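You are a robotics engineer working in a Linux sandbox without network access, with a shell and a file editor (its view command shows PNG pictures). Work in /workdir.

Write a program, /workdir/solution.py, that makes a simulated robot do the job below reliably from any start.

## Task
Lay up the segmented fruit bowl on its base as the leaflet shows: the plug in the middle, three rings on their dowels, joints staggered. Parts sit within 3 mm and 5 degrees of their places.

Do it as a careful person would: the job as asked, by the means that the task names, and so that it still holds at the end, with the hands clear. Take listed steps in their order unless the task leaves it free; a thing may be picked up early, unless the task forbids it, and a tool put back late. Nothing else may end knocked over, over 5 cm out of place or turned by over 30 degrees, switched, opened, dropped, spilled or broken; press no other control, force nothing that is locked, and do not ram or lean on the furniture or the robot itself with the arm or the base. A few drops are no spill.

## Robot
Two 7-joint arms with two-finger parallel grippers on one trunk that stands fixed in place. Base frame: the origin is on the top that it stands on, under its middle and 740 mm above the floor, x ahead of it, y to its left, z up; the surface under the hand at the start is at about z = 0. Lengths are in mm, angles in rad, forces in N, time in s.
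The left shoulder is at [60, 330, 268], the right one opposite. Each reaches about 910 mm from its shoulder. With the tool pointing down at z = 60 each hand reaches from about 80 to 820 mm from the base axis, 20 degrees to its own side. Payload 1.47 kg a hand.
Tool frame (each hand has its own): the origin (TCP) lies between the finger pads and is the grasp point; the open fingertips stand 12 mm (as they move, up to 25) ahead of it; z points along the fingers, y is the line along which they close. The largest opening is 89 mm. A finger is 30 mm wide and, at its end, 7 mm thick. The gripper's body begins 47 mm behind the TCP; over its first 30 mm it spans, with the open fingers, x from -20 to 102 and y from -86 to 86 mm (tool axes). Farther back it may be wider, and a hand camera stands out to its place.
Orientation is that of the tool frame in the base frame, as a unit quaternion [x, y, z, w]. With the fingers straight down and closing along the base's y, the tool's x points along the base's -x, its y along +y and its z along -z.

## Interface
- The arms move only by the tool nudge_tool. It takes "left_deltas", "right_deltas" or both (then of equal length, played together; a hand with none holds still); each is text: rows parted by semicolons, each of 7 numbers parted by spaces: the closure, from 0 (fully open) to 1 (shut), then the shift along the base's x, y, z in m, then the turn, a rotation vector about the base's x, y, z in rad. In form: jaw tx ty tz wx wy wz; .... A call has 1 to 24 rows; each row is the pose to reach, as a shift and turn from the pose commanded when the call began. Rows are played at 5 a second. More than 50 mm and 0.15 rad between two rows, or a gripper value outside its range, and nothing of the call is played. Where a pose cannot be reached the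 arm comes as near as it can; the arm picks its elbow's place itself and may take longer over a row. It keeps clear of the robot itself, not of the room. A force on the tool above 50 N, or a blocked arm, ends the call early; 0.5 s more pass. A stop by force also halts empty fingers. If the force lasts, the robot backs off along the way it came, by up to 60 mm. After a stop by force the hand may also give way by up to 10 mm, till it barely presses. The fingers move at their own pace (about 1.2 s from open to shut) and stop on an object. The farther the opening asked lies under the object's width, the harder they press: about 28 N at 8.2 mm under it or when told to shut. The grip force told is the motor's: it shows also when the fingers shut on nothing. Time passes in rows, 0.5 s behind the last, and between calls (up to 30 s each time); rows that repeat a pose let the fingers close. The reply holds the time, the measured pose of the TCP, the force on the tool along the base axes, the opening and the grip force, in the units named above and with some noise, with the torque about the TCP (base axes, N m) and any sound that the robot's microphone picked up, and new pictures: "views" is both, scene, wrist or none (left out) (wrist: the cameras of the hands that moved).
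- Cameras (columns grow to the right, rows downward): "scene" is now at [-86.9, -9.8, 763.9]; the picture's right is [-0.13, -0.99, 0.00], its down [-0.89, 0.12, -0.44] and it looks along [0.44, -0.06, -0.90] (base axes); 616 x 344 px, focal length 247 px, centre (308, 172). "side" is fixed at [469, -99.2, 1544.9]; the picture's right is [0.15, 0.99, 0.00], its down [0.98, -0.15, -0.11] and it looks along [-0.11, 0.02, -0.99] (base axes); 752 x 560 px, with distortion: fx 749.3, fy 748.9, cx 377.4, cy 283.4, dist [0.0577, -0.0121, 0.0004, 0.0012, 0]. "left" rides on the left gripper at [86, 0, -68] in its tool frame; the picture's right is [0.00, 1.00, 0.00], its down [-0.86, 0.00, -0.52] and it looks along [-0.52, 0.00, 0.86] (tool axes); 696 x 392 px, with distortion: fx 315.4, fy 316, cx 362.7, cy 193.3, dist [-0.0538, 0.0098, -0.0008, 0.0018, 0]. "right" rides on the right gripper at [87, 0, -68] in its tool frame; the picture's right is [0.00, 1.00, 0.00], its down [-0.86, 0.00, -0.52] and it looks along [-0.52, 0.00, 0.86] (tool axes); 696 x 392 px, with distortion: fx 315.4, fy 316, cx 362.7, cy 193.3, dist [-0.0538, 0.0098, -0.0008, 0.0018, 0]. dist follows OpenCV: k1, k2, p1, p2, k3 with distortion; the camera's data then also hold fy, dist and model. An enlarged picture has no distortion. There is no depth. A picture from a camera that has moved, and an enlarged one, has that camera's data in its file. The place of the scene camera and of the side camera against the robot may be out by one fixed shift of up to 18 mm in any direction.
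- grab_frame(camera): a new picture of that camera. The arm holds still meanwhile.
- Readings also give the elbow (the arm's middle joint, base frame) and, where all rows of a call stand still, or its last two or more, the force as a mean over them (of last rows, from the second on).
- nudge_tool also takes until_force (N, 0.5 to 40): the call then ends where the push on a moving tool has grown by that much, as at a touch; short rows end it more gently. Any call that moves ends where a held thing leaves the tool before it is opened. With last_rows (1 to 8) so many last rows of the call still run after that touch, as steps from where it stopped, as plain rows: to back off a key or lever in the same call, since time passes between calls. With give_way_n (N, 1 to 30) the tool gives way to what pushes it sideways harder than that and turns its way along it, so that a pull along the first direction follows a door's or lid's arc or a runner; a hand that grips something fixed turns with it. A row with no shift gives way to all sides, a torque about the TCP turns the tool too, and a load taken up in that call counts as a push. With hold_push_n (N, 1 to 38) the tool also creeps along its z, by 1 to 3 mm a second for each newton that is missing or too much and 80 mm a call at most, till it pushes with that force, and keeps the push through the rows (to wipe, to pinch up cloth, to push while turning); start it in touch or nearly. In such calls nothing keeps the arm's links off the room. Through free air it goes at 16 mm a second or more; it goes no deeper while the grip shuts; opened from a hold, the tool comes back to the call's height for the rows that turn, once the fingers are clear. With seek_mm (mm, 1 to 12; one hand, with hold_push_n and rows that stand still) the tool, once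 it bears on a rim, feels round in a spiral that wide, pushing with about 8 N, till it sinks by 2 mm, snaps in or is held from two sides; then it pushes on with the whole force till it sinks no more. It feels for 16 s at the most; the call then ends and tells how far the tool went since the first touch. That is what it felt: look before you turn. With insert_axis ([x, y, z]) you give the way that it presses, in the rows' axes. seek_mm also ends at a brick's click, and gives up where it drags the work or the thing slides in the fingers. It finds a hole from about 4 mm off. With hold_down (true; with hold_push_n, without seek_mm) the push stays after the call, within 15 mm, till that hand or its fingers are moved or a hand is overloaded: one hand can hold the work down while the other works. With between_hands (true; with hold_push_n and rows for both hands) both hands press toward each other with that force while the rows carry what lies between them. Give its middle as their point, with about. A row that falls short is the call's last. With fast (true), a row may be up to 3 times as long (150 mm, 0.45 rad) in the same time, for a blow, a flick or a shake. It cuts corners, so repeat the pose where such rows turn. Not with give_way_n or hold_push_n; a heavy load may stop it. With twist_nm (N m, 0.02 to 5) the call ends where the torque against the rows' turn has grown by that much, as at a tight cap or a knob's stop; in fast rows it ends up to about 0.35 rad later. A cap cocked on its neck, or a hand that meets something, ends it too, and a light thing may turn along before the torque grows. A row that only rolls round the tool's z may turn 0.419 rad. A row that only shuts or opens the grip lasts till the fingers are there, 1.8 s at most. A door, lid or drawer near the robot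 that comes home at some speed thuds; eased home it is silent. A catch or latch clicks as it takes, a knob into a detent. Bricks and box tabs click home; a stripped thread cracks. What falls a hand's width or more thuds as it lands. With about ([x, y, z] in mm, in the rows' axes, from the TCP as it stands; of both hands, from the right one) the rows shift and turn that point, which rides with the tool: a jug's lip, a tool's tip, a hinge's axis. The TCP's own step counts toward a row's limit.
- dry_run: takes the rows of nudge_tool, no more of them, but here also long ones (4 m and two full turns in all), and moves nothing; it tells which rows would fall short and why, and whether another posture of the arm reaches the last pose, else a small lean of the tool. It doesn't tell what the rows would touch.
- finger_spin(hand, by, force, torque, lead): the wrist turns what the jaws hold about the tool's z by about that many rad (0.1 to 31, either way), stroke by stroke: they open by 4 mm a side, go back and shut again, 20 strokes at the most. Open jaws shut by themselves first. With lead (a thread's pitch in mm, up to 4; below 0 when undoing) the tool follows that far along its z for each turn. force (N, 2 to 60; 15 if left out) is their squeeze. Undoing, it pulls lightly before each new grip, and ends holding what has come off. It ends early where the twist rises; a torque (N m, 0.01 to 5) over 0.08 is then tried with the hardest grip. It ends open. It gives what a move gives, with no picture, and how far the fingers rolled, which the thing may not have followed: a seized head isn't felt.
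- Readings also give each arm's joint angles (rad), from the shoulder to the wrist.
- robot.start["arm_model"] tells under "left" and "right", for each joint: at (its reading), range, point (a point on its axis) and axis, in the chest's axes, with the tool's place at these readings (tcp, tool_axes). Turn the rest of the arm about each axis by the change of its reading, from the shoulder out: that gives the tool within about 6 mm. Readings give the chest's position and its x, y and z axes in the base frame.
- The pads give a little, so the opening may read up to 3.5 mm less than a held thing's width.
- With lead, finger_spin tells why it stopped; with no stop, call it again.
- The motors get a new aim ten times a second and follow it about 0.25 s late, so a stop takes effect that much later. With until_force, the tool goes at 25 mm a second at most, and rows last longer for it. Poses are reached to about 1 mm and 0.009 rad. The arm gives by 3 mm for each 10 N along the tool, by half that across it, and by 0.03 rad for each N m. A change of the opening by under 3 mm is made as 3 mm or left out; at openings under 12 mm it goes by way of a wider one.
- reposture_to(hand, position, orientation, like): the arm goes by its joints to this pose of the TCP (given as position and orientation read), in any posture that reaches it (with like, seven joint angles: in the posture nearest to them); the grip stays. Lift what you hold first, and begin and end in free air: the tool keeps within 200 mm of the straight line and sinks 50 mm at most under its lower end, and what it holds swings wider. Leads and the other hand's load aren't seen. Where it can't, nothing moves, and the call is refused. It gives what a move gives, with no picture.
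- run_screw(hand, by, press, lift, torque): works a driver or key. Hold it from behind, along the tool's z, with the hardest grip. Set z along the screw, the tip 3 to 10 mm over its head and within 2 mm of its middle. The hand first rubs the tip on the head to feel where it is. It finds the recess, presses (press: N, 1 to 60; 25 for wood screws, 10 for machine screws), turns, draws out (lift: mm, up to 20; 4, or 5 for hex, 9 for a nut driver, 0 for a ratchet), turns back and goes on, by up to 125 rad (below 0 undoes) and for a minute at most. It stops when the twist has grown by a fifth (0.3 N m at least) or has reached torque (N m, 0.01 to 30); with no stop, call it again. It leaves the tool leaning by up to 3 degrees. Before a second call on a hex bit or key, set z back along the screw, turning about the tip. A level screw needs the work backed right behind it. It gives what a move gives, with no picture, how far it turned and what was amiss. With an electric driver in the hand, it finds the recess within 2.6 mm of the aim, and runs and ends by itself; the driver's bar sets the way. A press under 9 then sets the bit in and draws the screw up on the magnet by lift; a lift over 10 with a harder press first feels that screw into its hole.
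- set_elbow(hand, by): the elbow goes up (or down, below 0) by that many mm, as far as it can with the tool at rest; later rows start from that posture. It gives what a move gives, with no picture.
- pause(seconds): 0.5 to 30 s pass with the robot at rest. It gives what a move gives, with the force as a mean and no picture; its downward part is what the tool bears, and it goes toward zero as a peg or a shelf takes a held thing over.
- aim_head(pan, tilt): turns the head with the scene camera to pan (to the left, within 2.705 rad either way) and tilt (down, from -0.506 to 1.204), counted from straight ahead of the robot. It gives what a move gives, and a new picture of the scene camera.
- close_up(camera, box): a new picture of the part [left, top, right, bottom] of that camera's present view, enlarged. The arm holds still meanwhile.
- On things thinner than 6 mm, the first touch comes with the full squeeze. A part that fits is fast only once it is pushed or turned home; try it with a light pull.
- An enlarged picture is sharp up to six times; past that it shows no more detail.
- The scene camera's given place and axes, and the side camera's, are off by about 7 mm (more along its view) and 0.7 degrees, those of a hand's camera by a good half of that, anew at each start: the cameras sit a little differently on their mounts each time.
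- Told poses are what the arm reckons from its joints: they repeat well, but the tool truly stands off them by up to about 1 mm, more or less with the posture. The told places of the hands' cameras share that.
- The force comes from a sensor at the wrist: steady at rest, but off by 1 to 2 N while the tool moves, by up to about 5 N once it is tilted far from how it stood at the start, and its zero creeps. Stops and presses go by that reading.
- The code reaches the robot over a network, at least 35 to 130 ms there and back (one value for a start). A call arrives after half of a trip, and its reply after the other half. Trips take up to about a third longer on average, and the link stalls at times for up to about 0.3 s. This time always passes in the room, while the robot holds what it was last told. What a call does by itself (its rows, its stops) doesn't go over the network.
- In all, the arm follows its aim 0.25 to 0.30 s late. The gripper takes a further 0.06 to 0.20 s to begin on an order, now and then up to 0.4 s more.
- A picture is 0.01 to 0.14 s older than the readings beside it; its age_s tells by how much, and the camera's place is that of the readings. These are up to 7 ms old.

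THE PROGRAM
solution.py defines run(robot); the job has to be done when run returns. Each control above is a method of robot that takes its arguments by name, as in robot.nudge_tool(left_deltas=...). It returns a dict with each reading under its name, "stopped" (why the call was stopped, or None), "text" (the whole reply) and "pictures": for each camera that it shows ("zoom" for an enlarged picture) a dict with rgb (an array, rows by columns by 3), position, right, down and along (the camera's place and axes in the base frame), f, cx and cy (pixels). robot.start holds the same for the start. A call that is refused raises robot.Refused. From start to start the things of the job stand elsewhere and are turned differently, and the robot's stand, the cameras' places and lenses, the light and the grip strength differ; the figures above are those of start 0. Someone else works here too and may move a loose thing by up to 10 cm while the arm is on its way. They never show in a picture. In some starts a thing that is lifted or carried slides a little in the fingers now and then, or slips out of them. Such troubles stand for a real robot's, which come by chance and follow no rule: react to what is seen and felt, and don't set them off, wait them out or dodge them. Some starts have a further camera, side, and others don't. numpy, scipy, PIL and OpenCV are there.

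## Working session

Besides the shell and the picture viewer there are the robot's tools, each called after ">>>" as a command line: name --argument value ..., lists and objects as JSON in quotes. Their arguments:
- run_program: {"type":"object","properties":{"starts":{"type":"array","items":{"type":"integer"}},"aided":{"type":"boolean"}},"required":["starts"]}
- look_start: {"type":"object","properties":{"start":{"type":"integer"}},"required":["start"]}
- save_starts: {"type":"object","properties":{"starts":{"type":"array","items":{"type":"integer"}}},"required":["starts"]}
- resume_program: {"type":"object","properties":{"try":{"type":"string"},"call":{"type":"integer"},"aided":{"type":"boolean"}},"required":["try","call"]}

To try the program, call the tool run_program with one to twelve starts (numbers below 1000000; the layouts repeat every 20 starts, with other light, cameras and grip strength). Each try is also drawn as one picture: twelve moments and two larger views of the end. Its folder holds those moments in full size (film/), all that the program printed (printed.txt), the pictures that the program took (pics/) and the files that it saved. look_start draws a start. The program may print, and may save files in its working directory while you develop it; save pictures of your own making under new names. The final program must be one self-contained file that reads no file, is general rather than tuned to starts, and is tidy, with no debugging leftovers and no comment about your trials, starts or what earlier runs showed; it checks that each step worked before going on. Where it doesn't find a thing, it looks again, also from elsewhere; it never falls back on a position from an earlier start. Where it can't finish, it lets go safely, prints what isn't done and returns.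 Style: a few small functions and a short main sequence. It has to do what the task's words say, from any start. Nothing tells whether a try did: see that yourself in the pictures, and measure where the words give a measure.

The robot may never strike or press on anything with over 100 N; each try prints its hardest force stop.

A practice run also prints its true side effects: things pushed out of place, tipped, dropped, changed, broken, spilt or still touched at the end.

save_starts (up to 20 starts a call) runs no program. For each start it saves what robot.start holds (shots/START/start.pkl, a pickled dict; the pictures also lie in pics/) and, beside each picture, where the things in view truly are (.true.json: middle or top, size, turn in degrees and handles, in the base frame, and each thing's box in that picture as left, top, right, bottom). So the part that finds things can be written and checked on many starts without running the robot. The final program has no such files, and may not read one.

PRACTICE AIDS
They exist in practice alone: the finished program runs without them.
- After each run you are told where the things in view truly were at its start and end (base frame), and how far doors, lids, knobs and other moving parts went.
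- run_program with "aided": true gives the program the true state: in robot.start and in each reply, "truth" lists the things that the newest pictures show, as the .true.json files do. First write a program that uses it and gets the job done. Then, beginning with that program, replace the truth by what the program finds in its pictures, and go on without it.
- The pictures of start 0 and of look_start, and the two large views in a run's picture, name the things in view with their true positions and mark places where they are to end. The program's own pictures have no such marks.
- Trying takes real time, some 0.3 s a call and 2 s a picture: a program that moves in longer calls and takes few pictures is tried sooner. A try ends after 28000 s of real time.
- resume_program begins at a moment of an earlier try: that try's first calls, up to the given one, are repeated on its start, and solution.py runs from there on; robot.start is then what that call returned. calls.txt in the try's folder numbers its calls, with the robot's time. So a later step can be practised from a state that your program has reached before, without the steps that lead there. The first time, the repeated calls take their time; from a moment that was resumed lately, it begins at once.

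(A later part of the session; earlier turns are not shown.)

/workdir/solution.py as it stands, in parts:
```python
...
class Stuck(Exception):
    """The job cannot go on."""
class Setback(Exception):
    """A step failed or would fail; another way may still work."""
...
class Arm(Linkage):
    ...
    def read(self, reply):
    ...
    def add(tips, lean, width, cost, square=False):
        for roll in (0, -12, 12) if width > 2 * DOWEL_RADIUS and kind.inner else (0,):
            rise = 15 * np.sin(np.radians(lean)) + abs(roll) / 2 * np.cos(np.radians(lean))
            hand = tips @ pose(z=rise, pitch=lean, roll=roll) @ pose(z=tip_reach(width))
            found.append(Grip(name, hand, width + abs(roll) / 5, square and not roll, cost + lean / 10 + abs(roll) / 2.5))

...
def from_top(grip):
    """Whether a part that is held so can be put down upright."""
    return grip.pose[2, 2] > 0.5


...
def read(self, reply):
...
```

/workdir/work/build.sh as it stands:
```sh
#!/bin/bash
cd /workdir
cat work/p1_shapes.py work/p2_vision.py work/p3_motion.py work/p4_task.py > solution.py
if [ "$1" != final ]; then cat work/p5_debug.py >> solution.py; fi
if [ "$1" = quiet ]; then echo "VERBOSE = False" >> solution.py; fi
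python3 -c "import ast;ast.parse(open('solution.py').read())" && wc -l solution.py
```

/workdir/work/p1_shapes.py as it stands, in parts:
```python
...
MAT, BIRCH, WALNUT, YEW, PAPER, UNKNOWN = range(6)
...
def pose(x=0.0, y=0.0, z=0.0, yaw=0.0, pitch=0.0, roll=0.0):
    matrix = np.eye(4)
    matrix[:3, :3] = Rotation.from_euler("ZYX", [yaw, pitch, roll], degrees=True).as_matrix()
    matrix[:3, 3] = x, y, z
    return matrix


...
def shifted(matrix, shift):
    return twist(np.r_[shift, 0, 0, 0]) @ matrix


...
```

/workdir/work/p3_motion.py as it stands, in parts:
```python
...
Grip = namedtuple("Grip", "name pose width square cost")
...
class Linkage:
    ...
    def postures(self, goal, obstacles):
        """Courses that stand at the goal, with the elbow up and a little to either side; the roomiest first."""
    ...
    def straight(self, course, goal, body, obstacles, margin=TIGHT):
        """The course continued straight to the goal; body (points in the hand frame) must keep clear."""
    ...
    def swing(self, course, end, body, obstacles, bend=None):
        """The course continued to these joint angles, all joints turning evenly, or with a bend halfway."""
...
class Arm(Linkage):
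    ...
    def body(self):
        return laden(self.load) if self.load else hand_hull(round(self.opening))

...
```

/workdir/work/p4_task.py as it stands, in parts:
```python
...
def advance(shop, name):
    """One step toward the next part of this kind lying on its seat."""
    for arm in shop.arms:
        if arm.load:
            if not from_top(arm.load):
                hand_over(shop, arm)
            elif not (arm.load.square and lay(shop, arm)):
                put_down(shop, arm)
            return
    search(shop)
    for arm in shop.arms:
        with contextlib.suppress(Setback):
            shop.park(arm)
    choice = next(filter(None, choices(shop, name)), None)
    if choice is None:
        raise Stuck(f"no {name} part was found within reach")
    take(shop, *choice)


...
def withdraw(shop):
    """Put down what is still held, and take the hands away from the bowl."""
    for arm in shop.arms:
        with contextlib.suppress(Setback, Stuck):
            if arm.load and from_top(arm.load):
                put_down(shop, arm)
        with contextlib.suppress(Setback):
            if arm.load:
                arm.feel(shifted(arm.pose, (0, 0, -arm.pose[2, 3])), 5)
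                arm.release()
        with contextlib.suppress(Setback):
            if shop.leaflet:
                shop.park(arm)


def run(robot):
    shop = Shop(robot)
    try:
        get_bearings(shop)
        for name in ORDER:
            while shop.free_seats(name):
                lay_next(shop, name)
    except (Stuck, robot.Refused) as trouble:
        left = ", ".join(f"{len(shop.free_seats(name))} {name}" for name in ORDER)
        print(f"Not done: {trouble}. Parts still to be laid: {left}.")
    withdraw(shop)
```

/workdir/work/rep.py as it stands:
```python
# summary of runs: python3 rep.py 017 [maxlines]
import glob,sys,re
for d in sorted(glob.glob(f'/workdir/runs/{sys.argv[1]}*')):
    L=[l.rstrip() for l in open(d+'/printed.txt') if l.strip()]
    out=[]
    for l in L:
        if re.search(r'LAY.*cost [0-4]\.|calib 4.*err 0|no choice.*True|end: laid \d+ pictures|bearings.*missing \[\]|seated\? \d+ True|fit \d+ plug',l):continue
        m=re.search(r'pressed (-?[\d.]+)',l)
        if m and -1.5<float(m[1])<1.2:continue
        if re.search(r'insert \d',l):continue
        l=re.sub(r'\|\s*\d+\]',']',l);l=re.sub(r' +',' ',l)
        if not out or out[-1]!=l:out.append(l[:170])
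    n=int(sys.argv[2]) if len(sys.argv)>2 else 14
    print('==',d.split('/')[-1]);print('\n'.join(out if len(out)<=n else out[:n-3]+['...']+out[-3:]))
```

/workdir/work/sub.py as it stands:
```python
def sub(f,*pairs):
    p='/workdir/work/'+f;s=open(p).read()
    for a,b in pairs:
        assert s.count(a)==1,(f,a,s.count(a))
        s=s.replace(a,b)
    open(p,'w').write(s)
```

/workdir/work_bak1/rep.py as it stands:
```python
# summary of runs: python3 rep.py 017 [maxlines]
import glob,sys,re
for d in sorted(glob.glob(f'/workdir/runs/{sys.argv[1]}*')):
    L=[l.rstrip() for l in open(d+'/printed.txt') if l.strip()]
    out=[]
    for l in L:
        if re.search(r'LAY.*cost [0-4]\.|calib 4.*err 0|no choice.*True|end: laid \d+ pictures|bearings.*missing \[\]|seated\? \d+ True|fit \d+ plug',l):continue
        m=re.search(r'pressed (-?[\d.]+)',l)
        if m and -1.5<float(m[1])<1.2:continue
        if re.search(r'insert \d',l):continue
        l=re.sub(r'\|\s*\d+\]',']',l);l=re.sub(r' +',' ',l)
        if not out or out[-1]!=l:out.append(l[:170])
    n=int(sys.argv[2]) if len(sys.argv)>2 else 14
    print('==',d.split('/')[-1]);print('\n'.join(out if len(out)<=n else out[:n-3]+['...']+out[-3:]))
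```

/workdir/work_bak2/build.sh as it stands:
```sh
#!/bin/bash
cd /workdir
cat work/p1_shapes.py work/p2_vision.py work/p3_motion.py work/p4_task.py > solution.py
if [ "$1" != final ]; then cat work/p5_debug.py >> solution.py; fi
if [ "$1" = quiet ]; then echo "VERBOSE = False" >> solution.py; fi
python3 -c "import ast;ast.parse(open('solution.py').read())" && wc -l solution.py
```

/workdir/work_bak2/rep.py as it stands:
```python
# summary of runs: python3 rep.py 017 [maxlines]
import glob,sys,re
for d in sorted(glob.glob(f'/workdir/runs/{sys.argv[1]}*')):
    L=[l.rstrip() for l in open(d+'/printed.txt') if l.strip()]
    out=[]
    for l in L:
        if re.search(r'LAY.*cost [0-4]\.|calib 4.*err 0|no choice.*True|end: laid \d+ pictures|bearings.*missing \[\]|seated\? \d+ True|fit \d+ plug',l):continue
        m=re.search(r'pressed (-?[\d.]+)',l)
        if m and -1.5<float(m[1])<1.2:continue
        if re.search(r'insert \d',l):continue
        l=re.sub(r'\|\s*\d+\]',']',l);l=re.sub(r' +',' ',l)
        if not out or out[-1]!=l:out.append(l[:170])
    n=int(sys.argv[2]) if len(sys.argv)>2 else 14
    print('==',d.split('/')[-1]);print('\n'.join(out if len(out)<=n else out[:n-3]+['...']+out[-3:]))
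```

```bash
cd /workdir && python3 - <<'E'
exec(open('/workdir/work/sub.py').read())
sub('p4_task.py',
('''        raise Stuck(f"no {name} part was found within reach")
''','''        shop.loose = [part for part in shop.loose if part.name != name]  # to be looked for anew
        raise Setback(f"no {name} part was found within reach")
'''),
('''    except (Stuck, robot.Refused) as trouble:''','''    except (Stuck, Setback, robot.Refused) as trouble:'''),
('''        with contextlib.suppress(Setback, Stuck):
            if arm.load and from_top(arm.load):''','''        with contextlib.suppress(Setback, Stuck, shop.robot.Refused):
            if arm.load and from_top(arm.load):'''))
E
work/build.sh final; awk 'length>120{print FILENAME": "FNR": "length": "$0}' work/p[1-4]*.py; python3 -m pyflakes solution.py 2>&1 | head; python3 - <<'E'
import ast,re,collections
s=open('/workdir/solution.py').read();t=ast.parse(s)
names=set()
for n in ast.walk(t):
    if isinstance(n,(ast.FunctionDef,ast.ClassDef)):names.add(n.name)
for n in t.body:
    if isinstance(n,ast.Assign):names|={x.id for tt in n.targets for x in ast.walk(tt) if isinstance(x,ast.Name)}
    if isinstance(n,(ast.Import,ast.ImportFrom)):names|={a.asname or a.name for a in n.names}
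print('used once:',[n for n in names if len(re.findall(r'\b'+n+r'\b',s))<2])
print(sorted([(n.end_lineno-n.lineno+1,n.name) for n in ast.walk(t) if isinstance(n,ast.FunctionDef)])[-8:])
print([l.strip() for l in s.split('\n') if '#' in l and '----' not in l])
E
```

```text
1547 solution.py
work/p2_vision.py: 75: 121:         return cv2.remap(self.materials, pixels, None, cv2.INTER_NEAREST, borderValue=UNKNOWN).reshape(points.shape[:-1])
work/p3_motion.py: 107: 129:                 course = self.straight(course, shifted(course.pose, (0, 0, max(0, height - course.pose[2, 3]))), body, obstacles)
work/p3_motion.py: 285: 122:             found.append(Grip(name, hand, width + abs(roll) / 5, square and not roll, cost + lean / 10 + abs(roll) / 2.5))
work/p3_motion.py: 299: 123:                 add(ray @ pose(radius, 0, kind.height / 2, 0, pitch) @ pose(yaw=turn), lean, kind.height, cost + short / 2)
work/p4_task.py: 51: 121:                 arm.run(arm.swing(arm.course(), arm.postures(arm.pose, obstacles)[0].joints, arm.body(), obstacles).legs)
python3.13: No module named pyflakes
used once: []
[(18, 'edges'), (18, 'find_leaflet'), (18, 'reconcile'), (20, 'hand_over'), (20, 'take'), (23, 'fit'), (26, 'grips'), (28, 'grasps')]
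['# holes and dowels: (radius, angle to either side); seat: height, and turn of the first seat', '# turns a segment over in its place', '# where it first meets its seat: its two holes, or its lower rim', '# log(red / green) and log(green / blue) of each material, less those of the mat', '# how far a fit may move a thing along and about its own x, y and z', 'BERTH = 132  # what the robot keeps free round the middle line of the other arm', 'TIGHT, ROOMY = 2.5, 22  # least clearance of straight moves, and of swings', '# changes of the joints that raise the hand, draw it in, and turn the elbow to either side', '# an imagined state of an arm, and the legs that lead there: (pose, joint angles or None if straight)', "# pose: the hand's, in the part's frame; square: fit for laying the part on the bowl", "# pull: the shift that gets the part out from under the bowl's rim or the bracket of the head's pole", 'self.barred = []  # poses that the robot fell short of', 'self.trail = None  # where a part last went missing', '# where a held part waits, from its place: outward, to pass between its neighbours, and up', 'STANDOFF = 200  # how far a hand waits from a part that the other one holds out', 'if part.name == "plug" and not part.flat:  # either end of it may come up', 'arm.press(15, give_way_n=2)  # lets its chamfer find the socket', 'arm.load = arm.load._replace(square=False)  # if this fails, the part is put down and gripped anew', 'shop.loose = [part for part in shop.loose if part.name != name]  # to be looked for anew']
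```

```bash
cd /workdir && python3 - <<'E'
exec(open('/workdir/work/sub.py').read())
sub('p2_vision.py',
('''        return cv2.remap(self.materials, pixels, None, cv2.INTER_NEAREST, borderValue=UNKNOWN).reshape(points.shape[:-1])
''','''        labels = cv2.remap(self.materials, pixels, None, cv2.INTER_NEAREST, borderValue=UNKNOWN)
        return labels.reshape(points.shape[:-1])
'''))
sub('p3_motion.py',
('''                course = self.straight(course, shifted(course.pose, (0, 0, max(0, height - course.pose[2, 3]))), body, obstacles)
''','''                rise = max(0, height - course.pose[2, 3])
                course = self.straight(course, shifted(course.pose, (0, 0, rise)), body, obstacles)
'''),
('''            found.append(Grip(name, hand, width + abs(roll) / 5, square and not roll, cost + lean / 10 + abs(roll) / 2.5))
''','''            slant = lean / 10 + abs(roll) / 2.5
            found.append(Grip(name, hand, width + abs(roll) / 5, square and not roll, cost + slant))
'''),
('''                add(ray @ pose(radius, 0, kind.height / 2, 0, pitch) @ pose(yaw=turn), lean, kind.height, cost + short / 2)
''','''                faces = ray @ pose(radius, 0, kind.height / 2, 0, pitch) @ pose(yaw=turn)
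                add(faces, lean, kind.height, cost + short / 2)
'''))
sub('p4_task.py',
('''                arm.run(arm.swing(arm.course(), arm.postures(arm.pose, obstacles)[0].joints, arm.body(), obstacles).legs)
''','''                roomiest = arm.postures(arm.pose, obstacles)[0]
                arm.run(arm.swing(arm.course(), roomiest.joints, arm.body(), obstacles).legs)
'''))
E
work/build.sh; rm -rf runs/033_*/pics runs/032_*/pics runs/02[0-9]_*/pics
```

```text
1685 solution.py
```

>>> run_program --starts '[51,58,59,60,61,62,63,64,65,66,67,68]'

```text
start 51: the program ran to its end; ended at 692 s after 439 calls; force stops 0; side effects: none; picture: runs/035_start51/film.png
truly, at the start (base frame, mm): yew plug middle [445.0, 220.0, 13.0], turned 135.0 degrees; small birch segment middle [201.0, 217.0, 16.0], turned -39.0 degrees; small birch segment middle [469.0, 507.0, 16.0], turned -27.0 degrees; small birch segment middle [273.0, -347.0, 16.0], turned -168.0 degrees; small birch segment middle [448.0, -147.0, 16.0], turned 18.0 degrees; medium walnut segment middle [175.0, 587.0, 16.0], turned -49.0 degrees; medium walnut segment middle [355.0, 295.0, 16.0], turned 8.0 degrees; medium walnut segment middle [327.0, 14.0, 16.0], turned -88.0 degrees; medium walnut segment middle [128.0, -183.0, 16.0], turned 21.0 degrees; large birch segment middle [195.0, 400.0, 10.0], turned 179.0 degrees; large birch segment middle [454.0, 338.0, 10.0], turned 175.0 degrees; large birch segment middle [154.0, 59.0, 10.0], turned -55.0 degrees; large birch segment middle [332.0, -123.0, 10.0], turned 11.0 degrees; bowl leaflet middle [621.0, 154.0, 133.0], turned -89.0 degrees
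truly, at the end (base frame, mm): yew plug middle [350.0, 107.0, 55.0], turned 136.0 degrees; small birch segment middle [350.0, 51.0, 68.0], turned -90.0 degrees; small birch segment middle [294.0, 107.0, 68.0], turned -180.0 degrees; small birch segment middle [350.0, 163.0, 68.0], turned 90.0 degrees; small birch segment middle [406.0, 107.0, 68.0], turned 0.0 degrees; medium walnut segment middle [398.0, 58.0, 88.0], turned -45.0 degrees; medium walnut segment middle [301.0, 155.0, 88.0], turned 135.0 degrees; medium walnut segment middle [301.0, 58.0, 88.0], turned -135.0 degrees; medium walnut segment middle [398.0, 156.0, 88.0], turned 45.0 degrees; large birch segment middle [350.0, 26.0, 102.0], turned -90.0 degrees; large birch segment middle [269.0, 107.0, 102.0], turned -180.0 degrees; large birch segment middle [349.0, 187.0, 102.0], turned 91.0 degrees; large birch segment middle [430.0, 107.0, 102.0], turned 0.0 degrees; rack leaflet middle [322.0, 841.0, 133.0], turned 180.0 degrees; bowl leaflet middle [621.0, 154.0, 133.0], turned -89.0 degrees
                                                                                                                                                                                                                                                                                                                                                                                                                                                                                                                                                                                                                                                                                                                                                                                                                                                                                                                                                                                                                                                                                                                                                                                                                                                                                                                                                                       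                                                                                                                                                                                                                                                                                                                                                                                                                                                                                                                                                                                                                                                                                                                                                                                                                                                                                                                                                                                                                                                                                                                                                                   
[ 692| 805] end: laid 13 picks 15 gap 12 room left 310.1

start 58: the program ran to its end; ended at 594 s after 414 calls; force stops 0; side effects: none; picture: runs/035_start58/film.png
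truly, at the start (base frame, mm): yew plug middle [465.0, 129.0, 13.0], turned 51.0 degrees; small birch segment middle [211.0, 209.0, 16.0], turned -130.0 degrees; small birch segment middle [389.0, 522.0, 16.0], turned 22.0 degrees; small birch segment middle [206.0, -242.0, 16.0], turned -82.0 degrees; small birch segment middle [267.0, -95.0, 16.0], turned 171.0 degrees; medium walnut segment middle [260.0, 477.0, 16.0], turned 31.0 degrees; medium walnut segment middle [460.0, 342.0, 16.0], turned 4.0 degrees; medium walnut segment middle [371.0, -75.0, 16.0], turned 6.0 degrees; medium walnut segment middle [509.0, -299.0, 16.0], turned -74.0 degrees; large birch segment middle [382.0, 294.0, 10.0], turned 1.0 degrees; large birch segment middle [528.0, 471.0, 10.0], turned 79.0 degrees; large birch segment middle [138.0, -47.0, 10.0], turned 0.0 degrees; large birch segment middle [360.0, -284.0, 10.0], turned -18.0 degrees; bowl leaflet middle [629.0, 105.0, 133.0], turned -90.0 degrees
truly, at the end (base frame, mm): yew plug middle [350.0, 107.0, 55.0], turned 92.0 degrees; small birch segment middle [406.0, 107.0, 68.0], turned 0.0 degrees; small birch segment middle [294.0, 107.0, 68.0], turned 180.0 degrees; small birch segment middle [350.0, 163.0, 68.0], turned 90.0 degrees; small birch segment middle [350.0, 51.0, 68.0], turned -90.0 degrees; medium walnut segment middle [400.0, 59.0, 88.0], turned -45.0 degrees; medium walnut segment middle [301.0, 156.0, 88.0], turned 135.0 degrees; medium walnut segment middle [399.0, 156.0, 88.0], turned 45.0 degrees; medium walnut segment middle [301.0, 59.0, 88.0], turned -135.0 degrees; large birch segment middle [269.0, 108.0, 102.0], turned 180.0 degrees; large birch segment middle [350.0, 188.0, 102.0],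 turned 90.0 degrees; large birch segment middle [431.0, 107.0, 102.0], turned 0.0 degrees; large birch segment middle [351.0, 27.0, 102.0], turned -90.0 degrees; rack leaflet middle [322.0, 841.0, 133.0], turned 180.0 degrees
                                                                                                                                                                                                                                                                                                                                                                                                                                                                                                                                                                                                                                                                                                                                                                                                                                                                                                                                                                                                                                                                                                                                                                                                                                                                                                                                                                                                                                                                                                                                                                                                                                                                                                                                                                                                                                                                                                                                                                                                                                                                                                                                                                                                                                                             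                                                                                                                                                                                                                                                                             
[ 594| 742] end: laid 13 picks 15 gap 8 room right 375.3

start 59: the program ran to its end; ended at 588 s after 408 calls; force stops 0; side effects: none; picture: runs/035_start59/film.png
truly, at the start (base frame, mm): yew plug middle [260.0, 16.0, 13.0], turned 14.0 degrees; small birch segment middle [197.0, 384.0, 16.0], turned 135.0 degrees; small birch segment middle [390.0, 520.0, 16.0], turned 84.0 degrees; small birch segment middle [119.0, -207.0, 16.0], turned 2.0 degrees; small birch segment middle [462.0, -102.0, 16.0], turned 32.0 degrees; medium walnut segment middle [210.0, 506.0, 16.0], turned 107.0 degrees; medium walnut segment middle [470.0, 278.0, 16.0], turned -1.0 degrees; medium walnut segment middle [592.0, -209.0, 16.0], turned 23.0 degrees; medium walnut segment middle [256.0, -49.0, 16.0], turned 89.0 degrees; large birch segment middle [360.0, 342.0, 10.0], turned 176.0 degrees; large birch segment middle [570.0, 442.0, 10.0], turned 7.0 degrees; large birch segment middle [151.0, 97.0, 10.0], turned -106.0 degrees; large birch segment middle [384.0, -260.0, 10.0], turned 35.0 degrees; bowl leaflet middle [629.0, 107.0, 133.0], turned -90.0 degrees
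truly, at the end (base frame, mm): yew plug middle [350.0, 107.0, 55.0], turned 96.0 degrees; small birch segment middle [350.0, 51.0, 68.0], turned -90.0 degrees; small birch segment middle [294.0, 107.0, 68.0], turned 180.0 degrees; small birch segment middle [406.0, 107.0, 68.0], turned 0.0 degrees; small birch segment middle [350.0, 163.0, 68.0], turned 90.0 degrees; medium walnut segment middle [399.0, 58.0, 88.0], turned -46.0 degrees; medium walnut segment middle [301.0, 59.0, 88.0], turned -136.0 degrees; medium walnut segment middle [399.0, 155.0, 88.0], turned 45.0 degrees; medium walnut segment middle [302.0, 156.0, 88.0], turned 135.0 degrees; large birch segment middle [269.0, 108.0, 102.0], turned 179.0 degrees; large birch segment middle [349.0, 26.0, 102.0], turned -90.0 degrees; large birch segment middle [351.0, 188.0, 102.0], turned 89.0 degrees; large birch segment middle [431.0, 106.0, 102.0], turned 0.0 degrees; rack leaflet middle [322.0, 841.0, 133.0], turned 180.0 degrees
                                                                                                                                                                                                                                                                                                                                                                                                                                                                                                                                                                                                                                                                                                                                                                                                                                                                                                                                                                                                                                                                                                                                                                                                                                                                                                                                                                                                                                           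                                                                                                                                                                                                                                                                                                                                                                                                                                                                                                                                                                                                                                                                                                                                                                                                                                                                                                                                                                                                                                                                                              
[ 588| 715] end: laid 13 picks 15 gap 13 room right 377.6

start 60: the program ran to its end; ended at 696 s after 488 calls; force stops 0; side effects: none; picture: runs/035_start60/film.png
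truly, at the start (base frame, mm): yew plug middle [212.0, -213.0, 13.0], turned -13.0 degrees; small birch segment middle [213.0, 23.0, 16.0], turned -59.0 degrees; small birch segment middle [272.0, 319.0, 16.0], turned -22.0 degrees; small birch segment middle [211.0, -404.0, 16.0], turned 179.0 degrees; small birch segment middle [552.0, -357.0, 16.0], turned 79.0 degrees; medium walnut segment middle [204.0, 180.0, 16.0], turned -117.0 degrees; medium walnut segment middle [449.0, -62.0, 16.0], turned 172.0 degrees; medium walnut segment middle [426.0, -226.0, 16.0], turned 120.0 degrees; medium walnut segment middle [558.0, -482.0, 16.0], turned 168.0 degrees; large birch segment middle [587.0, 196.0, 10.0], turned -110.0 degrees; large birch segment middle [493.0, 383.0, 10.0], turned -88.0 degrees; large birch segment middle [52.0, -179.0, 10.0], turned 23.0 degrees; large birch segment middle [397.0, -442.0, 10.0], turned 177.0 degrees; bowl leaflet middle [629.0, -93.0, 133.0], turned -90.0 degrees
truly, at the end (base frame, mm): yew plug middle [350.0, -93.0, 54.0], turned -14.0 degrees; small birch segment middle [406.0, -93.0, 68.0], turned 0.0 degrees; small birch segment middle [350.0, -37.0, 68.0], turned 90.0 degrees; small birch segment middle [294.0, -93.0, 68.0], turned -180.0 degrees; small birch segment middle [350.0, -149.0, 68.0], turned -90.0 degrees; medium walnut segment middle [301.0, -141.0, 88.0], turned -134.0 degrees; medium walnut segment middle [300.0, -44.0, 88.0], turned 135.0 degrees; medium walnut segment middle [399.0, -141.0, 88.0], turned -45.0 degrees; medium walnut segment middle [398.0, -44.0, 88.0], turned 45.0 degrees; large birch segment middle [349.0, -13.0, 102.0], turned 90.0 degrees; large birch segment middle [269.0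, -93.0, 102.0], turned -180.0 degrees; large birch segment middle [350.0, -173.0, 102.0], turned -90.0 degrees; large birch segment middle [431.0, -92.0, 102.0], turned 1.0 degrees; rack leaflet middle [322.0, 641.0, 133.0], turned 180.0 degrees
                                                                                                                                                                                                                                                                                                                                                                                                                                                                                                                                                                                                                                                                                                                                                                                                                                                                                                                                                                                                                                                                                                                                                                                                                                                                                                                                                                                                                                                                                                                                                                                                                                                                                                                                                                                                                                                                                                                                                                                                                                                                                                                                                                                                                                         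                                                                                                                                                                                                                                                                                                 
[ 696| 809] end: laid 13 picks 18 gap 5 leaf right 277.2

start 61: the program ran to its end; ended at 598 s after 428 calls; force stops 0; side effects: none; picture: runs/035_start61/film.png
truly, at the start (base frame, mm): yew plug middle [249.0, -18.0, 13.0], turned 73.0 degrees; small birch segment middle [97.0, 31.0, 16.0], turned -15.0 degrees; small birch segment middle [396.0, 213.0, 16.0], turned -10.0 degrees; small birch segment middle [271.0, -488.0, 16.0], turned 93.0 degrees; small birch segment middle [361.0, -383.0, 16.0], turned -129.0 degrees; medium walnut segment middle [296.0, 203.0, 16.0], turned 1.0 degrees; medium walnut segment middle [447.0, 15.0, 16.0], turned -8.0 degrees; medium walnut segment middle [168.0, -170.0, 16.0], turned 137.0 degrees; medium walnut segment middle [430.0, -556.0, 16.0], turned -116.0 degrees; large birch segment middle [334.0, -20.0, 10.0], turned 19.0 degrees; large birch segment middle [585.0, 175.0, 10.0], turned -119.0 degrees; large birch segment middle [206.0, -392.0, 10.0], turned 106.0 degrees; large birch segment middle [188.0, -686.0, 10.0], turned -20.0 degrees; bowl leaflet middle [609.0, -243.0, 133.0], turned -86.0 degrees
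truly, at the end (base frame, mm): yew plug middle [350.0, -194.0, 55.0], turned 112.0 degrees; small birch segment middle [350.0, -137.0, 68.0], turned 90.0 degrees; small birch segment middle [294.0, -193.0, 68.0], turned 180.0 degrees; small birch segment middle [350.0, -249.0, 68.0], turned -90.0 degrees; small birch segment middle [406.0, -193.0, 68.0], turned 0.0 degrees; medium walnut segment middle [400.0, -242.0, 88.0], turned -44.0 degrees; medium walnut segment middle [302.0, -242.0, 88.0], turned -135.0 degrees; medium walnut segment middle [302.0, -144.0, 88.0], turned 135.0 degrees; medium walnut segment middle [400.0, -144.0, 88.0], turned 45.0 degrees; large birch segment middle [431.0, -192.0, 102.0], turned 0.0 degrees; large birch segment middle [270.0, -193.0, 102.0], turned 180.0 degrees; large birch segment middle [351.0, -274.0, 102.0], turned -89.0 degrees; large birch segment middle [351.0, -112.0, 102.0], turned 90.0 degrees; bowl leaflet middle [609.0, -243.0, 133.0], turned -86.0 degrees; rack leaflet middle [322.0, 541.0, 133.0], turned 180.0 degrees
                                                                                                                                                                                                                                                                                                                                                                                                                                                                                                                                                                                                                                                                                                                                                                                                                                                                                                                                                                                                                                                                                                                                                                                                                                                                                                                                                       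                                                                                                                                                                                                                                                                                                                                                                                                                                                                                                                                                                                                                                                                                                                                                                                                                                                                                                                                                                                                                                                                                                                                                                                    
[ 598| 710] end: laid 13 picks 16 gap 8 room left 223.1

start 62: the program ran to its end; ended at 572 s after 410 calls; force stops 0; side effects: none; picture: runs/035_start62/film.png
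truly, at the start (base frame, mm): yew plug middle [159.0, 149.0, 13.0], turned 7.0 degrees; small birch segment middle [260.0, 295.0, 16.0], turned 10.0 degrees; small birch segment middle [396.0, 452.0, 16.0], turned -2.0 degrees; small birch segment middle [174.0, -202.0, 16.0], turned -129.0 degrees; small birch segment middle [584.0, -183.0, 16.0], turned 101.0 degrees; medium walnut segment middle [190.0, 496.0, 16.0], turned 127.0 degrees; medium walnut segment middle [386.0, 267.0, 16.0], turned -65.0 degrees; medium walnut segment middle [384.0, -32.0, 16.0], turned -33.0 degrees; medium walnut segment middle [534.0, -278.0, 16.0], turned 83.0 degrees; large birch segment middle [607.0, 425.0, 10.0], turned -166.0 degrees; large birch segment middle [493.0, 431.0, 10.0], turned -2.0 degrees; large birch segment middle [145.0, 5.0, 10.0], turned 12.0 degrees; large birch segment middle [367.0, -289.0, 10.0], turned 1.0 degrees; bowl leaflet middle [622.0, 93.0, 133.0], turned -89.0 degrees
truly, at the end (base frame, mm): yew plug middle [350.0, 107.0, 55.0], turned 167.0 degrees; small birch segment middle [406.0, 107.0, 68.0], turned 0.0 degrees; small birch segment middle [294.0, 107.0, 68.0], turned -180.0 degrees; small birch segment middle [350.0, 163.0, 68.0], turned 90.0 degrees; small birch segment middle [350.0, 51.0, 68.0], turned -90.0 degrees; medium walnut segment middle [400.0, 58.0, 88.0], turned -45.0 degrees; medium walnut segment middle [302.0, 58.0, 88.0], turned -134.0 degrees; medium walnut segment middle [400.0, 156.0, 88.0], turned 45.0 degrees; medium walnut segment middle [301.0, 156.0, 88.0], turned 135.0 degrees; large birch segment middle [351.0, 188.0, 102.0], turned 90.0 degrees; large birch segment middle [269.0, 106.0, 102.0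], turned 180.0 degrees; large birch segment middle [432.0, 108.0, 102.0], turned 0.0 degrees; large birch segment middle [351.0, 26.0, 102.0], turned -90.0 degrees; rack leaflet middle [322.0, 841.0, 133.0], turned 180.0 degrees
                                                                                                                                                                                                                                                                                                                                                                                                                                                                                                                                                                                                                                                                                                                                                                                                                                                                                                                                                                                                                                                                                                                                                                                                                                                                                                                                                                                                                                                                                                                                                                                                                                                                                                                                                                                                                                                                                                                                                                                                                                                                                                                                                                                                                                                          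                                                                                                                                                                                                                                                                                
[ 572| 673] end: laid 13 picks 15 gap 6 room right 327.9

start 63: the program ran to its end; ended at 861 s after 549 calls; force stops 0; side effects: none; picture: runs/035_start63/film.png
truly, at the start (base frame, mm): yew plug middle [289.0, -21.0, 13.0], turned 29.0 degrees; small birch segment middle [167.0, 58.0, 16.0], turned 58.0 degrees; small birch segment middle [328.0, 238.0, 16.0], turned 37.0 degrees; small birch segment middle [122.0, -188.0, 16.0], turned -137.0 degrees; small birch segment middle [457.0, -183.0, 16.0], turned -6.0 degrees; medium walnut segment middle [114.0, 208.0, 16.0], turned -128.0 degrees; medium walnut segment middle [365.0, 67.0, 16.0], turned 177.0 degrees; medium walnut segment middle [282.0, -241.0, 16.0], turned -21.0 degrees; medium walnut segment middle [455.0, -418.0, 16.0], turned 33.0 degrees; large birch segment middle [444.0, -2.0, 10.0], turned -1.0 degrees; large birch segment middle [493.0, 354.0, 10.0], turned -95.0 degrees; large birch segment middle [273.0, -496.0, 10.0], turned -22.0 degrees; bowl leaflet middle [629.0, -87.0, 133.0], turned -91.0 degrees
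truly, at the end (base frame, mm): yew plug middle [350.0, -93.0, 55.0], turned 29.0 degrees; small birch segment middle [406.0, -93.0, 68.0], turned 0.0 degrees; small birch segment middle [294.0, -93.0, 68.0], turned 180.0 degrees; small birch segment middle [350.0, -37.0, 68.0], turned 90.0 degrees; small birch segment middle [350.0, -149.0, 68.0], turned -90.0 degrees; medium walnut segment middle [301.0, -142.0, 88.0], turned -135.0 degrees; medium walnut segment middle [399.0, -142.0, 88.0], turned -45.0 degrees; medium walnut segment middle [302.0, -44.0, 88.0], turned 134.0 degrees; medium walnut segment middle [400.0, -44.0, 88.0], turned 44.0 degrees; large birch segment middle [350.0, -174.0, 102.0], turned -91.0 degrees; large birch segment middle [270.0, -92.0, 102.0], turned 179.0 degrees; large birch segment middle [351.0, -12.0, 102.0], turned 90.0 degrees; large birch segment middle [431.0, -93.0, 102.0], turned -1.0 degrees; rack leaflet middle [322.0, 641.0, 133.0], turned 180.0 degrees
                                                                                                                                                                                                                                                                                                                                                                                                                                                                                                                                                                                                                                                                                                                                                                                                                                                                                                                                                                                                                                                                                                                                                                                                                                                                                                                                                                                                                                  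                                                                                                                                                                                                                                                                                                                                                                                                                                                                                                                                                                                                                                                                                                                                                                                                                                                                                                                                                                                                                                                                                                       
[ 861| 936] end: laid 13 picks 23 gap 11 room right 839.5

start 64: the program ran to its end; ended at 945 s after 622 calls; force stops 0; side effects: none; picture: runs/035_start64/film.png
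truly, at the start (base frame, mm): yew plug middle [193.0, 127.0, 13.0], turned -116.0 degrees; small birch segment middle [69.0, 194.0, 16.0], turned 121.0 degrees; small birch segment middle [332.0, 359.0, 16.0], turned -13.0 degrees; small birch segment middle [201.0, -328.0, 16.0], turned 21.0 degrees; small birch segment middle [420.0, -10.0, 16.0], turned 14.0 degrees; medium walnut segment middle [181.0, 450.0, 16.0], turned 70.0 degrees; medium walnut segment middle [421.0, 195.0, 16.0], turned 12.0 degrees; medium walnut segment middle [86.0, -149.0, 16.0], turned 115.0 degrees; medium walnut segment middle [525.0, -319.0, 16.0], turned -91.0 degrees; large birch segment middle [310.0, 197.0, 10.0], turned -15.0 degrees; large birch segment middle [480.0, 403.0, 10.0], turned 135.0 degrees; large birch segment middle [243.0, -97.0, 10.0], turned -177.0 degrees; large birch segment middle [316.0, -345.0, 10.0], turned -7.0 degrees; bowl leaflet middle [577.0, 47.0, 133.0], turned -91.0 degrees
truly, at the end (base frame, mm): yew plug middle [300.0, 58.0, 56.0], turned 44.0 degrees; small birch segment middle [300.0, 113.0, 68.0], turned 90.0 degrees; small birch segment middle [244.0, 57.0, 68.0], turned 180.0 degrees; small birch segment middle [300.0, 1.0, 68.0], turned -90.0 degrees; small birch segment middle [356.0, 57.0, 68.0], turned 0.0 degrees; medium walnut segment middle [252.0, 8.0, 88.0], turned -135.0 degrees; medium walnut segment middle [252.0, 106.0, 88.0], turned 135.0 degrees; medium walnut segment middle [349.0, 8.0, 88.0], turned -45.0 degrees; medium walnut segment middle [350.0, 106.0, 88.0], turned 45.0 degrees; large birch segment middle [382.0, 57.0, 102.0], turned 0.0 degrees; large birch segment middle [220.0, 57.0, 102.0], turned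 179.0 degrees; large birch segment middle [301.0, 137.0, 102.0], turned 90.0 degrees; large birch segment middle [301.0, -24.0, 102.0], turned -90.0 degrees
                                                                                                                                                                                                                                                                                                                                                                                                                                                                                                                                                                                                                                                                                                                                                                                                                                                                                                                                                                                                                                                                                                                                                                                                                                                                                                                                                                                                                                                                                                                                                                                                                                                                                                                                                                                                                                                                                                                                                                                                                                                                                                                                                                                                                                                                                                                                  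                                                                                                                                                                                                        
[ 945|1043] end: laid 13 picks 22 gap 1 room right 435.4

start 65: the program ran to its end; ended at 630 s after 418 calls; force stops 0; side effects: none; picture: runs/035_start65/film.png
truly, at the start (base frame, mm): yew plug middle [175.0, 150.0, 13.0], turned 171.0 degrees; small birch segment middle [279.0, 242.0, 16.0], turned 161.0 degrees; small birch segment middle [351.0, 449.0, 16.0], turned 26.0 degrees; small birch segment middle [93.0, -189.0, 16.0], turned 54.0 degrees; small birch segment middle [386.0, -86.0, 16.0], turned -2.0 degrees; medium walnut segment middle [214.0, 441.0, 16.0], turned 140.0 degrees; medium walnut segment middle [440.0, 251.0, 16.0], turned -176.0 degrees; medium walnut segment middle [307.0, -28.0, 16.0], turned 8.0 degrees; medium walnut segment middle [596.0, -234.0, 16.0], turned 166.0 degrees; large birch segment middle [362.0, 287.0, 10.0], turned -1.0 degrees; large birch segment middle [482.0, 447.0, 10.0], turned 169.0 degrees; large birch segment middle [162.0, 33.0, 10.0], turned -139.0 degrees; large birch segment middle [350.0, -309.0, 10.0], turned -18.0 degrees; bowl leaflet middle [619.0, 136.0, 133.0], turned -90.0 degrees
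truly, at the end (base frame, mm): yew plug middle [350.0, 107.0, 55.0], turned -29.0 degrees; small birch segment middle [350.0, 51.0, 68.0], turned -90.0 degrees; small birch segment middle [294.0, 107.0, 68.0], turned 180.0 degrees; small birch segment middle [350.0, 163.0, 68.0], turned 90.0 degrees; small birch segment middle [406.0, 107.0, 68.0], turned 0.0 degrees; medium walnut segment middle [301.0, 59.0, 88.0], turned -135.0 degrees; medium walnut segment middle [399.0, 58.0, 88.0], turned -46.0 degrees; medium walnut segment middle [301.0, 156.0, 88.0], turned 135.0 degrees; medium walnut segment middle [399.0, 155.0, 88.0], turned 45.0 degrees; large birch segment middle [350.0, 187.0, 102.0], turned 90.0 degrees; large birch segment middle [269.0, 107.0, 102.0], turned 180.0 degrees; large birch segment middle [431.0, 106.0, 102.0], turned 0.0 degrees; large birch segment middle [349.0, 27.0, 102.0], turned -90.0 degrees; rack leaflet middle [322.0, 841.0, 133.0], turned 180.0 degrees
                                                                                                                                                                                                                                                                                                                                                                                                                                                                                                                                                                                                                                                                                                                                                                                                                                                                                                                                                                                                                                                                                                                                                                                                                                                                                                                                                                                                                                          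                                                                                                                                                                                                                                                                                                                                                                                                                                                                                                                                                                                                                                                                                                                                                                                                                                                                                                                                                                                                                                                                                               
[ 630| 749] end: laid 13 picks 15 gap 12 room right 570.2

start 66: the program ran to its end; ended at 691 s after 477 calls; force stops 1, the hardest at 50 N; side effects: none; picture: runs/035_start66/film.png
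truly, at the start (base frame, mm): yew plug middle [249.0, 47.0, 13.0], turned -70.0 degrees; small birch segment middle [199.0, 431.0, 16.0], turned -76.0 degrees; small birch segment middle [344.0, 469.0, 16.0], turned 75.0 degrees; small birch segment middle [239.0, -223.0, 16.0], turned 39.0 degrees; small birch segment middle [472.0, -26.0, 16.0], turned 10.0 degrees; medium walnut segment middle [281.0, 574.0, 16.0], turned -90.0 degrees; medium walnut segment middle [209.0, 161.0, 16.0], turned -84.0 degrees; medium walnut segment middle [371.0, -47.0, 16.0], turned -10.0 degrees; medium walnut segment middle [555.0, -326.0, 16.0], turned 159.0 degrees; large birch segment middle [366.0, 302.0, 10.0], turned 9.0 degrees; large birch segment middle [449.0, 459.0, 10.0], turned 1.0 degrees; large birch segment middle [235.0, -17.0, 10.0], turned -88.0 degrees; large birch segment middle [421.0, -298.0, 10.0], turned 162.0 degrees; bowl leaflet middle [630.0, 83.0, 133.0], turned -91.0 degrees
truly, at the end (base frame, mm): yew plug middle [350.0, 107.0, 55.0], turned 100.0 degrees; small birch segment middle [350.0, 163.0, 68.0], turned 90.0 degrees; small birch segment middle [294.0, 107.0, 68.0], turned -180.0 degrees; small birch segment middle [350.0, 51.0, 68.0], turned -90.0 degrees; small birch segment middle [406.0, 107.0, 68.0], turned 0.0 degrees; medium walnut segment middle [301.0, 156.0, 88.0], turned 135.0 degrees; medium walnut segment middle [399.0, 59.0, 88.0], turned -45.0 degrees; medium walnut segment middle [399.0, 156.0, 88.0], turned 45.0 degrees; medium walnut segment middle [301.0, 59.0, 88.0], turned -135.0 degrees; large birch segment middle [431.0, 108.0, 102.0], turned 1.0 degrees; large birch segment middle [350.0, 27.0, 102.0],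 turned -90.0 degrees; large birch segment middle [269.0, 107.0, 102.0], turned -180.0 degrees; large birch segment middle [350.0, 188.0, 102.0], turned 91.0 degrees; rack leaflet middle [322.0, 841.0, 133.0], turned 180.0 degrees
                                                                                                                                                                                                                                                                                                                                                                                                                                                                                                                                                                                                                                                                                                                                                                                                                                                                                                                                                                                                                                                                                                                                                                                                                                                                                                                                                                                                                                                                                                                                                                                                                                                                                                                                                                                                                                                                                                                                                                                                                                                                                                                                                                                                                                                         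                                                                                                                                                                                                                                                                                 
[ 690| 816] end: laid 13 picks 16 gap 8 room right 484.2

start 67: the program ran to its end; ended at 635 s after 441 calls; force stops 0; side effects: none; picture: runs/035_start67/film.png
truly, at the start (base frame, mm): yew plug middle [253.0, 121.0, 13.0], turned -99.0 degrees; small birch segment middle [152.0, 165.0, 16.0], turned -132.0 degrees; small birch segment middle [239.0, 592.0, 16.0], turned -111.0 degrees; small birch segment middle [274.0, -253.0, 16.0], turned -33.0 degrees; small birch segment middle [455.0, 119.0, 16.0], turned 5.0 degrees; medium walnut segment middle [257.0, 395.0, 16.0], turned -31.0 degrees; medium walnut segment middle [443.0, 276.0, 16.0], turned 0.0 degrees; medium walnut segment middle [420.0, -105.0, 16.0], turned 5.0 degrees; medium walnut segment middle [581.0, -223.0, 16.0], turned -168.0 degrees; large birch segment middle [370.0, 323.0, 10.0], turned -3.0 degrees; large birch segment middle [528.0, 465.0, 10.0], turned -125.0 degrees; large birch segment middle [237.0, -83.0, 10.0], turned -140.0 degrees; large birch segment middle [400.0, -327.0, 10.0], turned -159.0 degrees; bowl leaflet middle [617.0, 124.0, 133.0], turned -89.0 degrees
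truly, at the end (base frame, mm): yew plug middle [350.0, 107.0, 56.0], turned 60.0 degrees; small birch segment middle [350.0, 163.0, 68.0], turned 90.0 degrees; small birch segment middle [351.0, 51.0, 68.0], turned -89.0 degrees; small birch segment middle [406.0, 107.0, 68.0], turned 0.0 degrees; small birch segment middle [294.0, 107.0, 68.0], turned -179.0 degrees; medium walnut segment middle [400.0, 59.0, 88.0], turned -45.0 degrees; medium walnut segment middle [300.0, 155.0, 88.0], turned 136.0 degrees; medium walnut segment middle [398.0, 157.0, 88.0], turned 46.0 degrees; medium walnut segment middle [302.0, 58.0, 88.0], turned -134.0 degrees; large birch segment middle [431.0, 108.0, 102.0], turned 1.0 degrees; large birch segment middle [351.0, 26.0, 102.0], turned -89.0 degrees; large birch segment middle [269.0, 106.0, 102.0], turned -179.0 degrees; large birch segment middle [349.0, 188.0, 102.0], turned 91.0 degrees; rack leaflet middle [322.0, 841.0, 133.0], turned 180.0 degrees
                                                                                                                                                                                                                                                                                                                                                                                                                                                                                                                                                                                                                                                                                                                                                                                                                                                                                                                                                                                                                                                                                                                                                                                                                                                                                                                                                                                                                                         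                                                                                                                                                                                                                                                                                                                                                                                                                                                                                                                                                                                                                                                                                                                                                                                                                                                                                                                                                                                                                                                                                                
[ 635| 761] end: laid 13 picks 14 gap 11 room right 540.3

start 68: the program ran to its end; ended at 713 s after 463 calls; force stops 0; side effects: none; picture: runs/035_start68/film.png
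truly, at the start (base frame, mm): yew plug middle [364.0, 203.0, 13.0], turned -142.0 degrees; small birch segment middle [218.0, 408.0, 16.0], turned -107.0 degrees; small birch segment middle [151.0, 228.0, 16.0], turned -103.0 degrees; small birch segment middle [134.0, -201.0, 16.0], turned 82.0 degrees; small birch segment middle [152.0, -20.0, 16.0], turned -71.0 degrees; medium walnut segment middle [270.0, 574.0, 16.0], turned -6.0 degrees; medium walnut segment middle [482.0, 334.0, 16.0], turned -10.0 degrees; medium walnut segment middle [555.0, -260.0, 16.0], turned 40.0 degrees; medium walnut segment middle [446.0, -258.0, 16.0], turned 0.0 degrees; large birch segment middle [367.0, 322.0, 10.0], turned -6.0 degrees; large birch segment middle [480.0, 581.0, 10.0], turned 37.0 degrees; large birch segment middle [428.0, -65.0, 10.0], turned -108.0 degrees; large birch segment middle [370.0, -271.0, 10.0], turned 4.0 degrees; bowl leaflet middle [632.0, 90.0, 133.0], turned -90.0 degrees
truly, at the end (base frame, mm): yew plug middle [350.0, 107.0, 55.0], turned -142.0 degrees; small birch segment middle [406.0, 107.0, 68.0], turned 0.0 degrees; small birch segment middle [351.0, 51.0, 68.0], turned -90.0 degrees; small birch segment middle [350.0, 163.0, 68.0], turned 90.0 degrees; small birch segment middle [294.0, 107.0, 68.0], turned -180.0 degrees; medium walnut segment middle [302.0, 58.0, 88.0], turned -135.0 degrees; medium walnut segment middle [301.0, 155.0, 88.0], turned 135.0 degrees; medium walnut segment middle [400.0, 58.0, 88.0], turned -44.0 degrees; medium walnut segment middle [400.0, 156.0, 88.0], turned 46.0 degrees; large birch segment middle [270.0, 106.0, 102.0], turned -180.0 degrees; large birch segment middle [350.0, 187.0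, 102.0], turned 90.0 degrees; large birch segment middle [432.0, 107.0, 102.0], turned 0.0 degrees; large birch segment middle [351.0, 26.0, 102.0], turned -90.0 degrees; rack leaflet middle [322.0, 841.0, 133.0], turned 180.0 degrees
                                                                                                                                                                                                                                                                                                                                                                                                                                                                                                                                                                                                                                                                                                                                                                                                                                                                                                                                                                                                                                                                                                                                                                                                                                                                                                                                                                                                                                                                                                                                                                                                                                                                                                                                                                                                                                                                                                                                                                                                                                                                                                                                                                                                                                                    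                                                                                                                                                                                                                                                                                      
[ 713| 807] end: laid 13 picks 17 gap 6 room right 384.5
```

```bash
cd /workdir && grep -B4 -A4 "stop " runs/035_start66/printed.txt | cut -c1-210; python3 work/rep.py 035_start6[34] 400 | cut -c1-130 | grep -v "held\|seated\|fit \|between\|joints differ" | awk '/^==/{n=0} n++<34'; grep -c "slipped out" runs/035*/printed.txt | tr '\n' ' '
```

```text
[  30|  36] calib 4 [0.1, -6.85, 9.82, -0.54, 0.31, 0.34] [349.3 107.6  -0.1] err 0.41
[  80| 192] bearings: views 13 leaflet [534.3  82.6   0. ] missing [] m[209, 154] m[546, -321] s[243, -218] l[409, -295] l[234, -28] p[248, 47] m[378, -48] s[476, -25] l[459, 459] l[375, 305] m[281, 568] s[345,
[  85| 198] LAY plug [248.  47.] right phi 0 lean 0 w 30 open 44 pull 0 cost 0.0 roll 0 veto 0 1.9s
[ 119| 230]   insert 4.8 [349. 108.  54.] [-1.  -0.2  4.5  0.1 -0.2 -0.3] [2.  1.7 5.9] w 29.6
[ 140| 246]    stop right stopped in row 5 (right hand): the force on the tool passed its limit at 50 N (the readings are from after the [350.8 110.1  93.3 160.    0.1  -0. ] [-0.3 -0.7  1. ]
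[ 156| 259]   pressed 1.4
[ 160| 264] LAY small [345. 477.] left phi 0 lean 0 w 38 open 52 pull 0 cost 0.0 roll 0 veto 0 1.6s
[ 174| 275]    between 21 True 0.55 [ 0.4  0.1 -0. ]
[ 186| 288]    held 22 small [-2.2  0.3 -6.3  2.1 -0.5  0.1] 0.93 174
== 035_start63
[ 58] FETCH large [454. -1.] right phi 0 lean 0 w 33 open 47 pull 15 cost 1.0 roll 0 veto 0 9.7s
a large part is not where it was
[ 135] LOST [168.8 62. 73. -31.3 0.3 0. ] 0.4 after 39.3 s (95.9, array([287.8, -20. , 81.2]))
a small part slipped out of the right hand
[ 144] note 21 12 missing [] []
[ 260] FETCH small [ 117. -192.] right phi -11 lean 30 w 38 open 52 pull 0 cost 3.0 roll 0 veto 0 5.4s
[ 326] LOST [270.1 147.5 72.3 -86.4 0.1 0.2] 13.7 after 42.8 s (283.2, array([ 109.5, -182.6, 77.6]))
a small part slipped out of the left hand
[ 331] note 45 9 missing [] []
[ 393] LOST [357. 66.7 69.3 -92.6 0. 0.3] 14.8 after 38.8 s (353.9, array([263.5, 151.6, 72.6]))
a medium part slipped out of the left hand
[ 397] note 54 8 missing [] []
[ 421] LOST [ 460.8 -411.9 150.3 -56.9 -0.1 0.2] 4.3 after 1.3 s (419.5, array([ 461.5, -412.2, 73.5]))
a medium part slipped out of the right hand
[ 424] note 57 8 missing [] []
[ 538] FETCH medium [106. 202.] left phi 9 lean 30 w 38 open 52 pull 0 cost 3.0 roll -0 veto 0 5.1s
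[ 572] REFUSED left [ 230.8 200.4 150. -134.9 30. -0.2] [ 16. -5. -6. 27. -0. 14. -26.] [17. -9. -5. 29. -8. 15. 25.] then off by 
[ 728] FETCH large [ 69. -431.] right phi -42 lean 30 w 33 open 47 pull 0 cost 6.3 roll 0 veto 0 1.6s
[ 747] LOST [ 135.9 -437.6 69.9 -18.2 30. 0.4] 0.0 after 36.7 s (709.9, array([ 282.8, -499.8, 73.7]))
a large part slipped out of the right hand
[ 755] note 105 1 missing [] []
[ 759] FETCH large [ 75. -435.] right phi -20 lean 32 w 36 open 50 pull 0 cost 8.8 roll 12 veto 0 2.3s
[ 790] released at 6.8
[ 814] LOST [ 243.1 -470.8 150.3 103.1 0.3 -0.1] 0.8 after 1.3 s (812.6, array([ 243.1, -470.8, 72.7]))
a large part slipped out of the right hand
[ 818] note 111 1 missing [] []
[ 861] end: laid 13 picks 23 gap 11 room right 839.5
== 035_start64
[ 66] FETCH large [324. 194.] left phi 0 lean 0 w 33 open 47 pull 15 cost 1.9 roll 0 veto 0 8.8s
[ 178] pressed 2.3
[ 259] FETCH small [ 66. 197.] right phi 6 lean 19 w 40 open 54 pull 0 cost 6.3 roll -12 veto 0 5.2s
[ 285] LOST [ 296.8 242.5 147.4 -136.1 15.1 -11.9] 2.0 after 4.5 s (280.2, array([ 65.8, 188.9, 80.9]))
a small part slipped out of the right hand
[ 291] note 34 10 missing [] []
a small part and its seat do not show well enough
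[ 364] insert None [302. 120. 62.] [-0.1 2.2 10.3 0.1 -0.1 -0.1] [-0.8 1. 0.4] w 37.4
a small part and its seat do not show well enough
[ 424] FETCH small [ 210. -320.] right phi 13 lean 30 w 38 open 52 pull 0 cost 5.0 roll 0 veto 0 6.6s
a small part and its seat do not show well enough
a medium part is not where it was
[ 666] LOST [ 98.7 -136.5 149.7 13.7 0. -0.3] 22.2 after 1.4 s (664.3, array([ 98.7, -137.1, 73.7]))
a medium part slipped out of the left hand
[ 671] note 86 6 missing [] []
[ 716] FETCH medium [184. 456.] left phi -9 lean 30 w 38 open 52 pull 0 cost 3.0 roll 0 veto 0 4.1s
[ 945] end: laid 13 picks 22 gap 1 room right 435.4
runs/035_start51/printed.txt:0 runs/035_start58/printed.txt:0 runs/035_start59/printed.txt:2 runs/035_start60/printed.txt:0 runs/035_start61/printed.txt:0 runs/035_start62/printed.txt:0 runs/035_start63/printed.txt:6 runs/035_start64/printed.txt:2 runs/035_start65/printed.txt:0 runs/035_start66/printed.txt:1 runs/035_start67/printed.txt:0 runs/035_start68/printed.txt:1 
```

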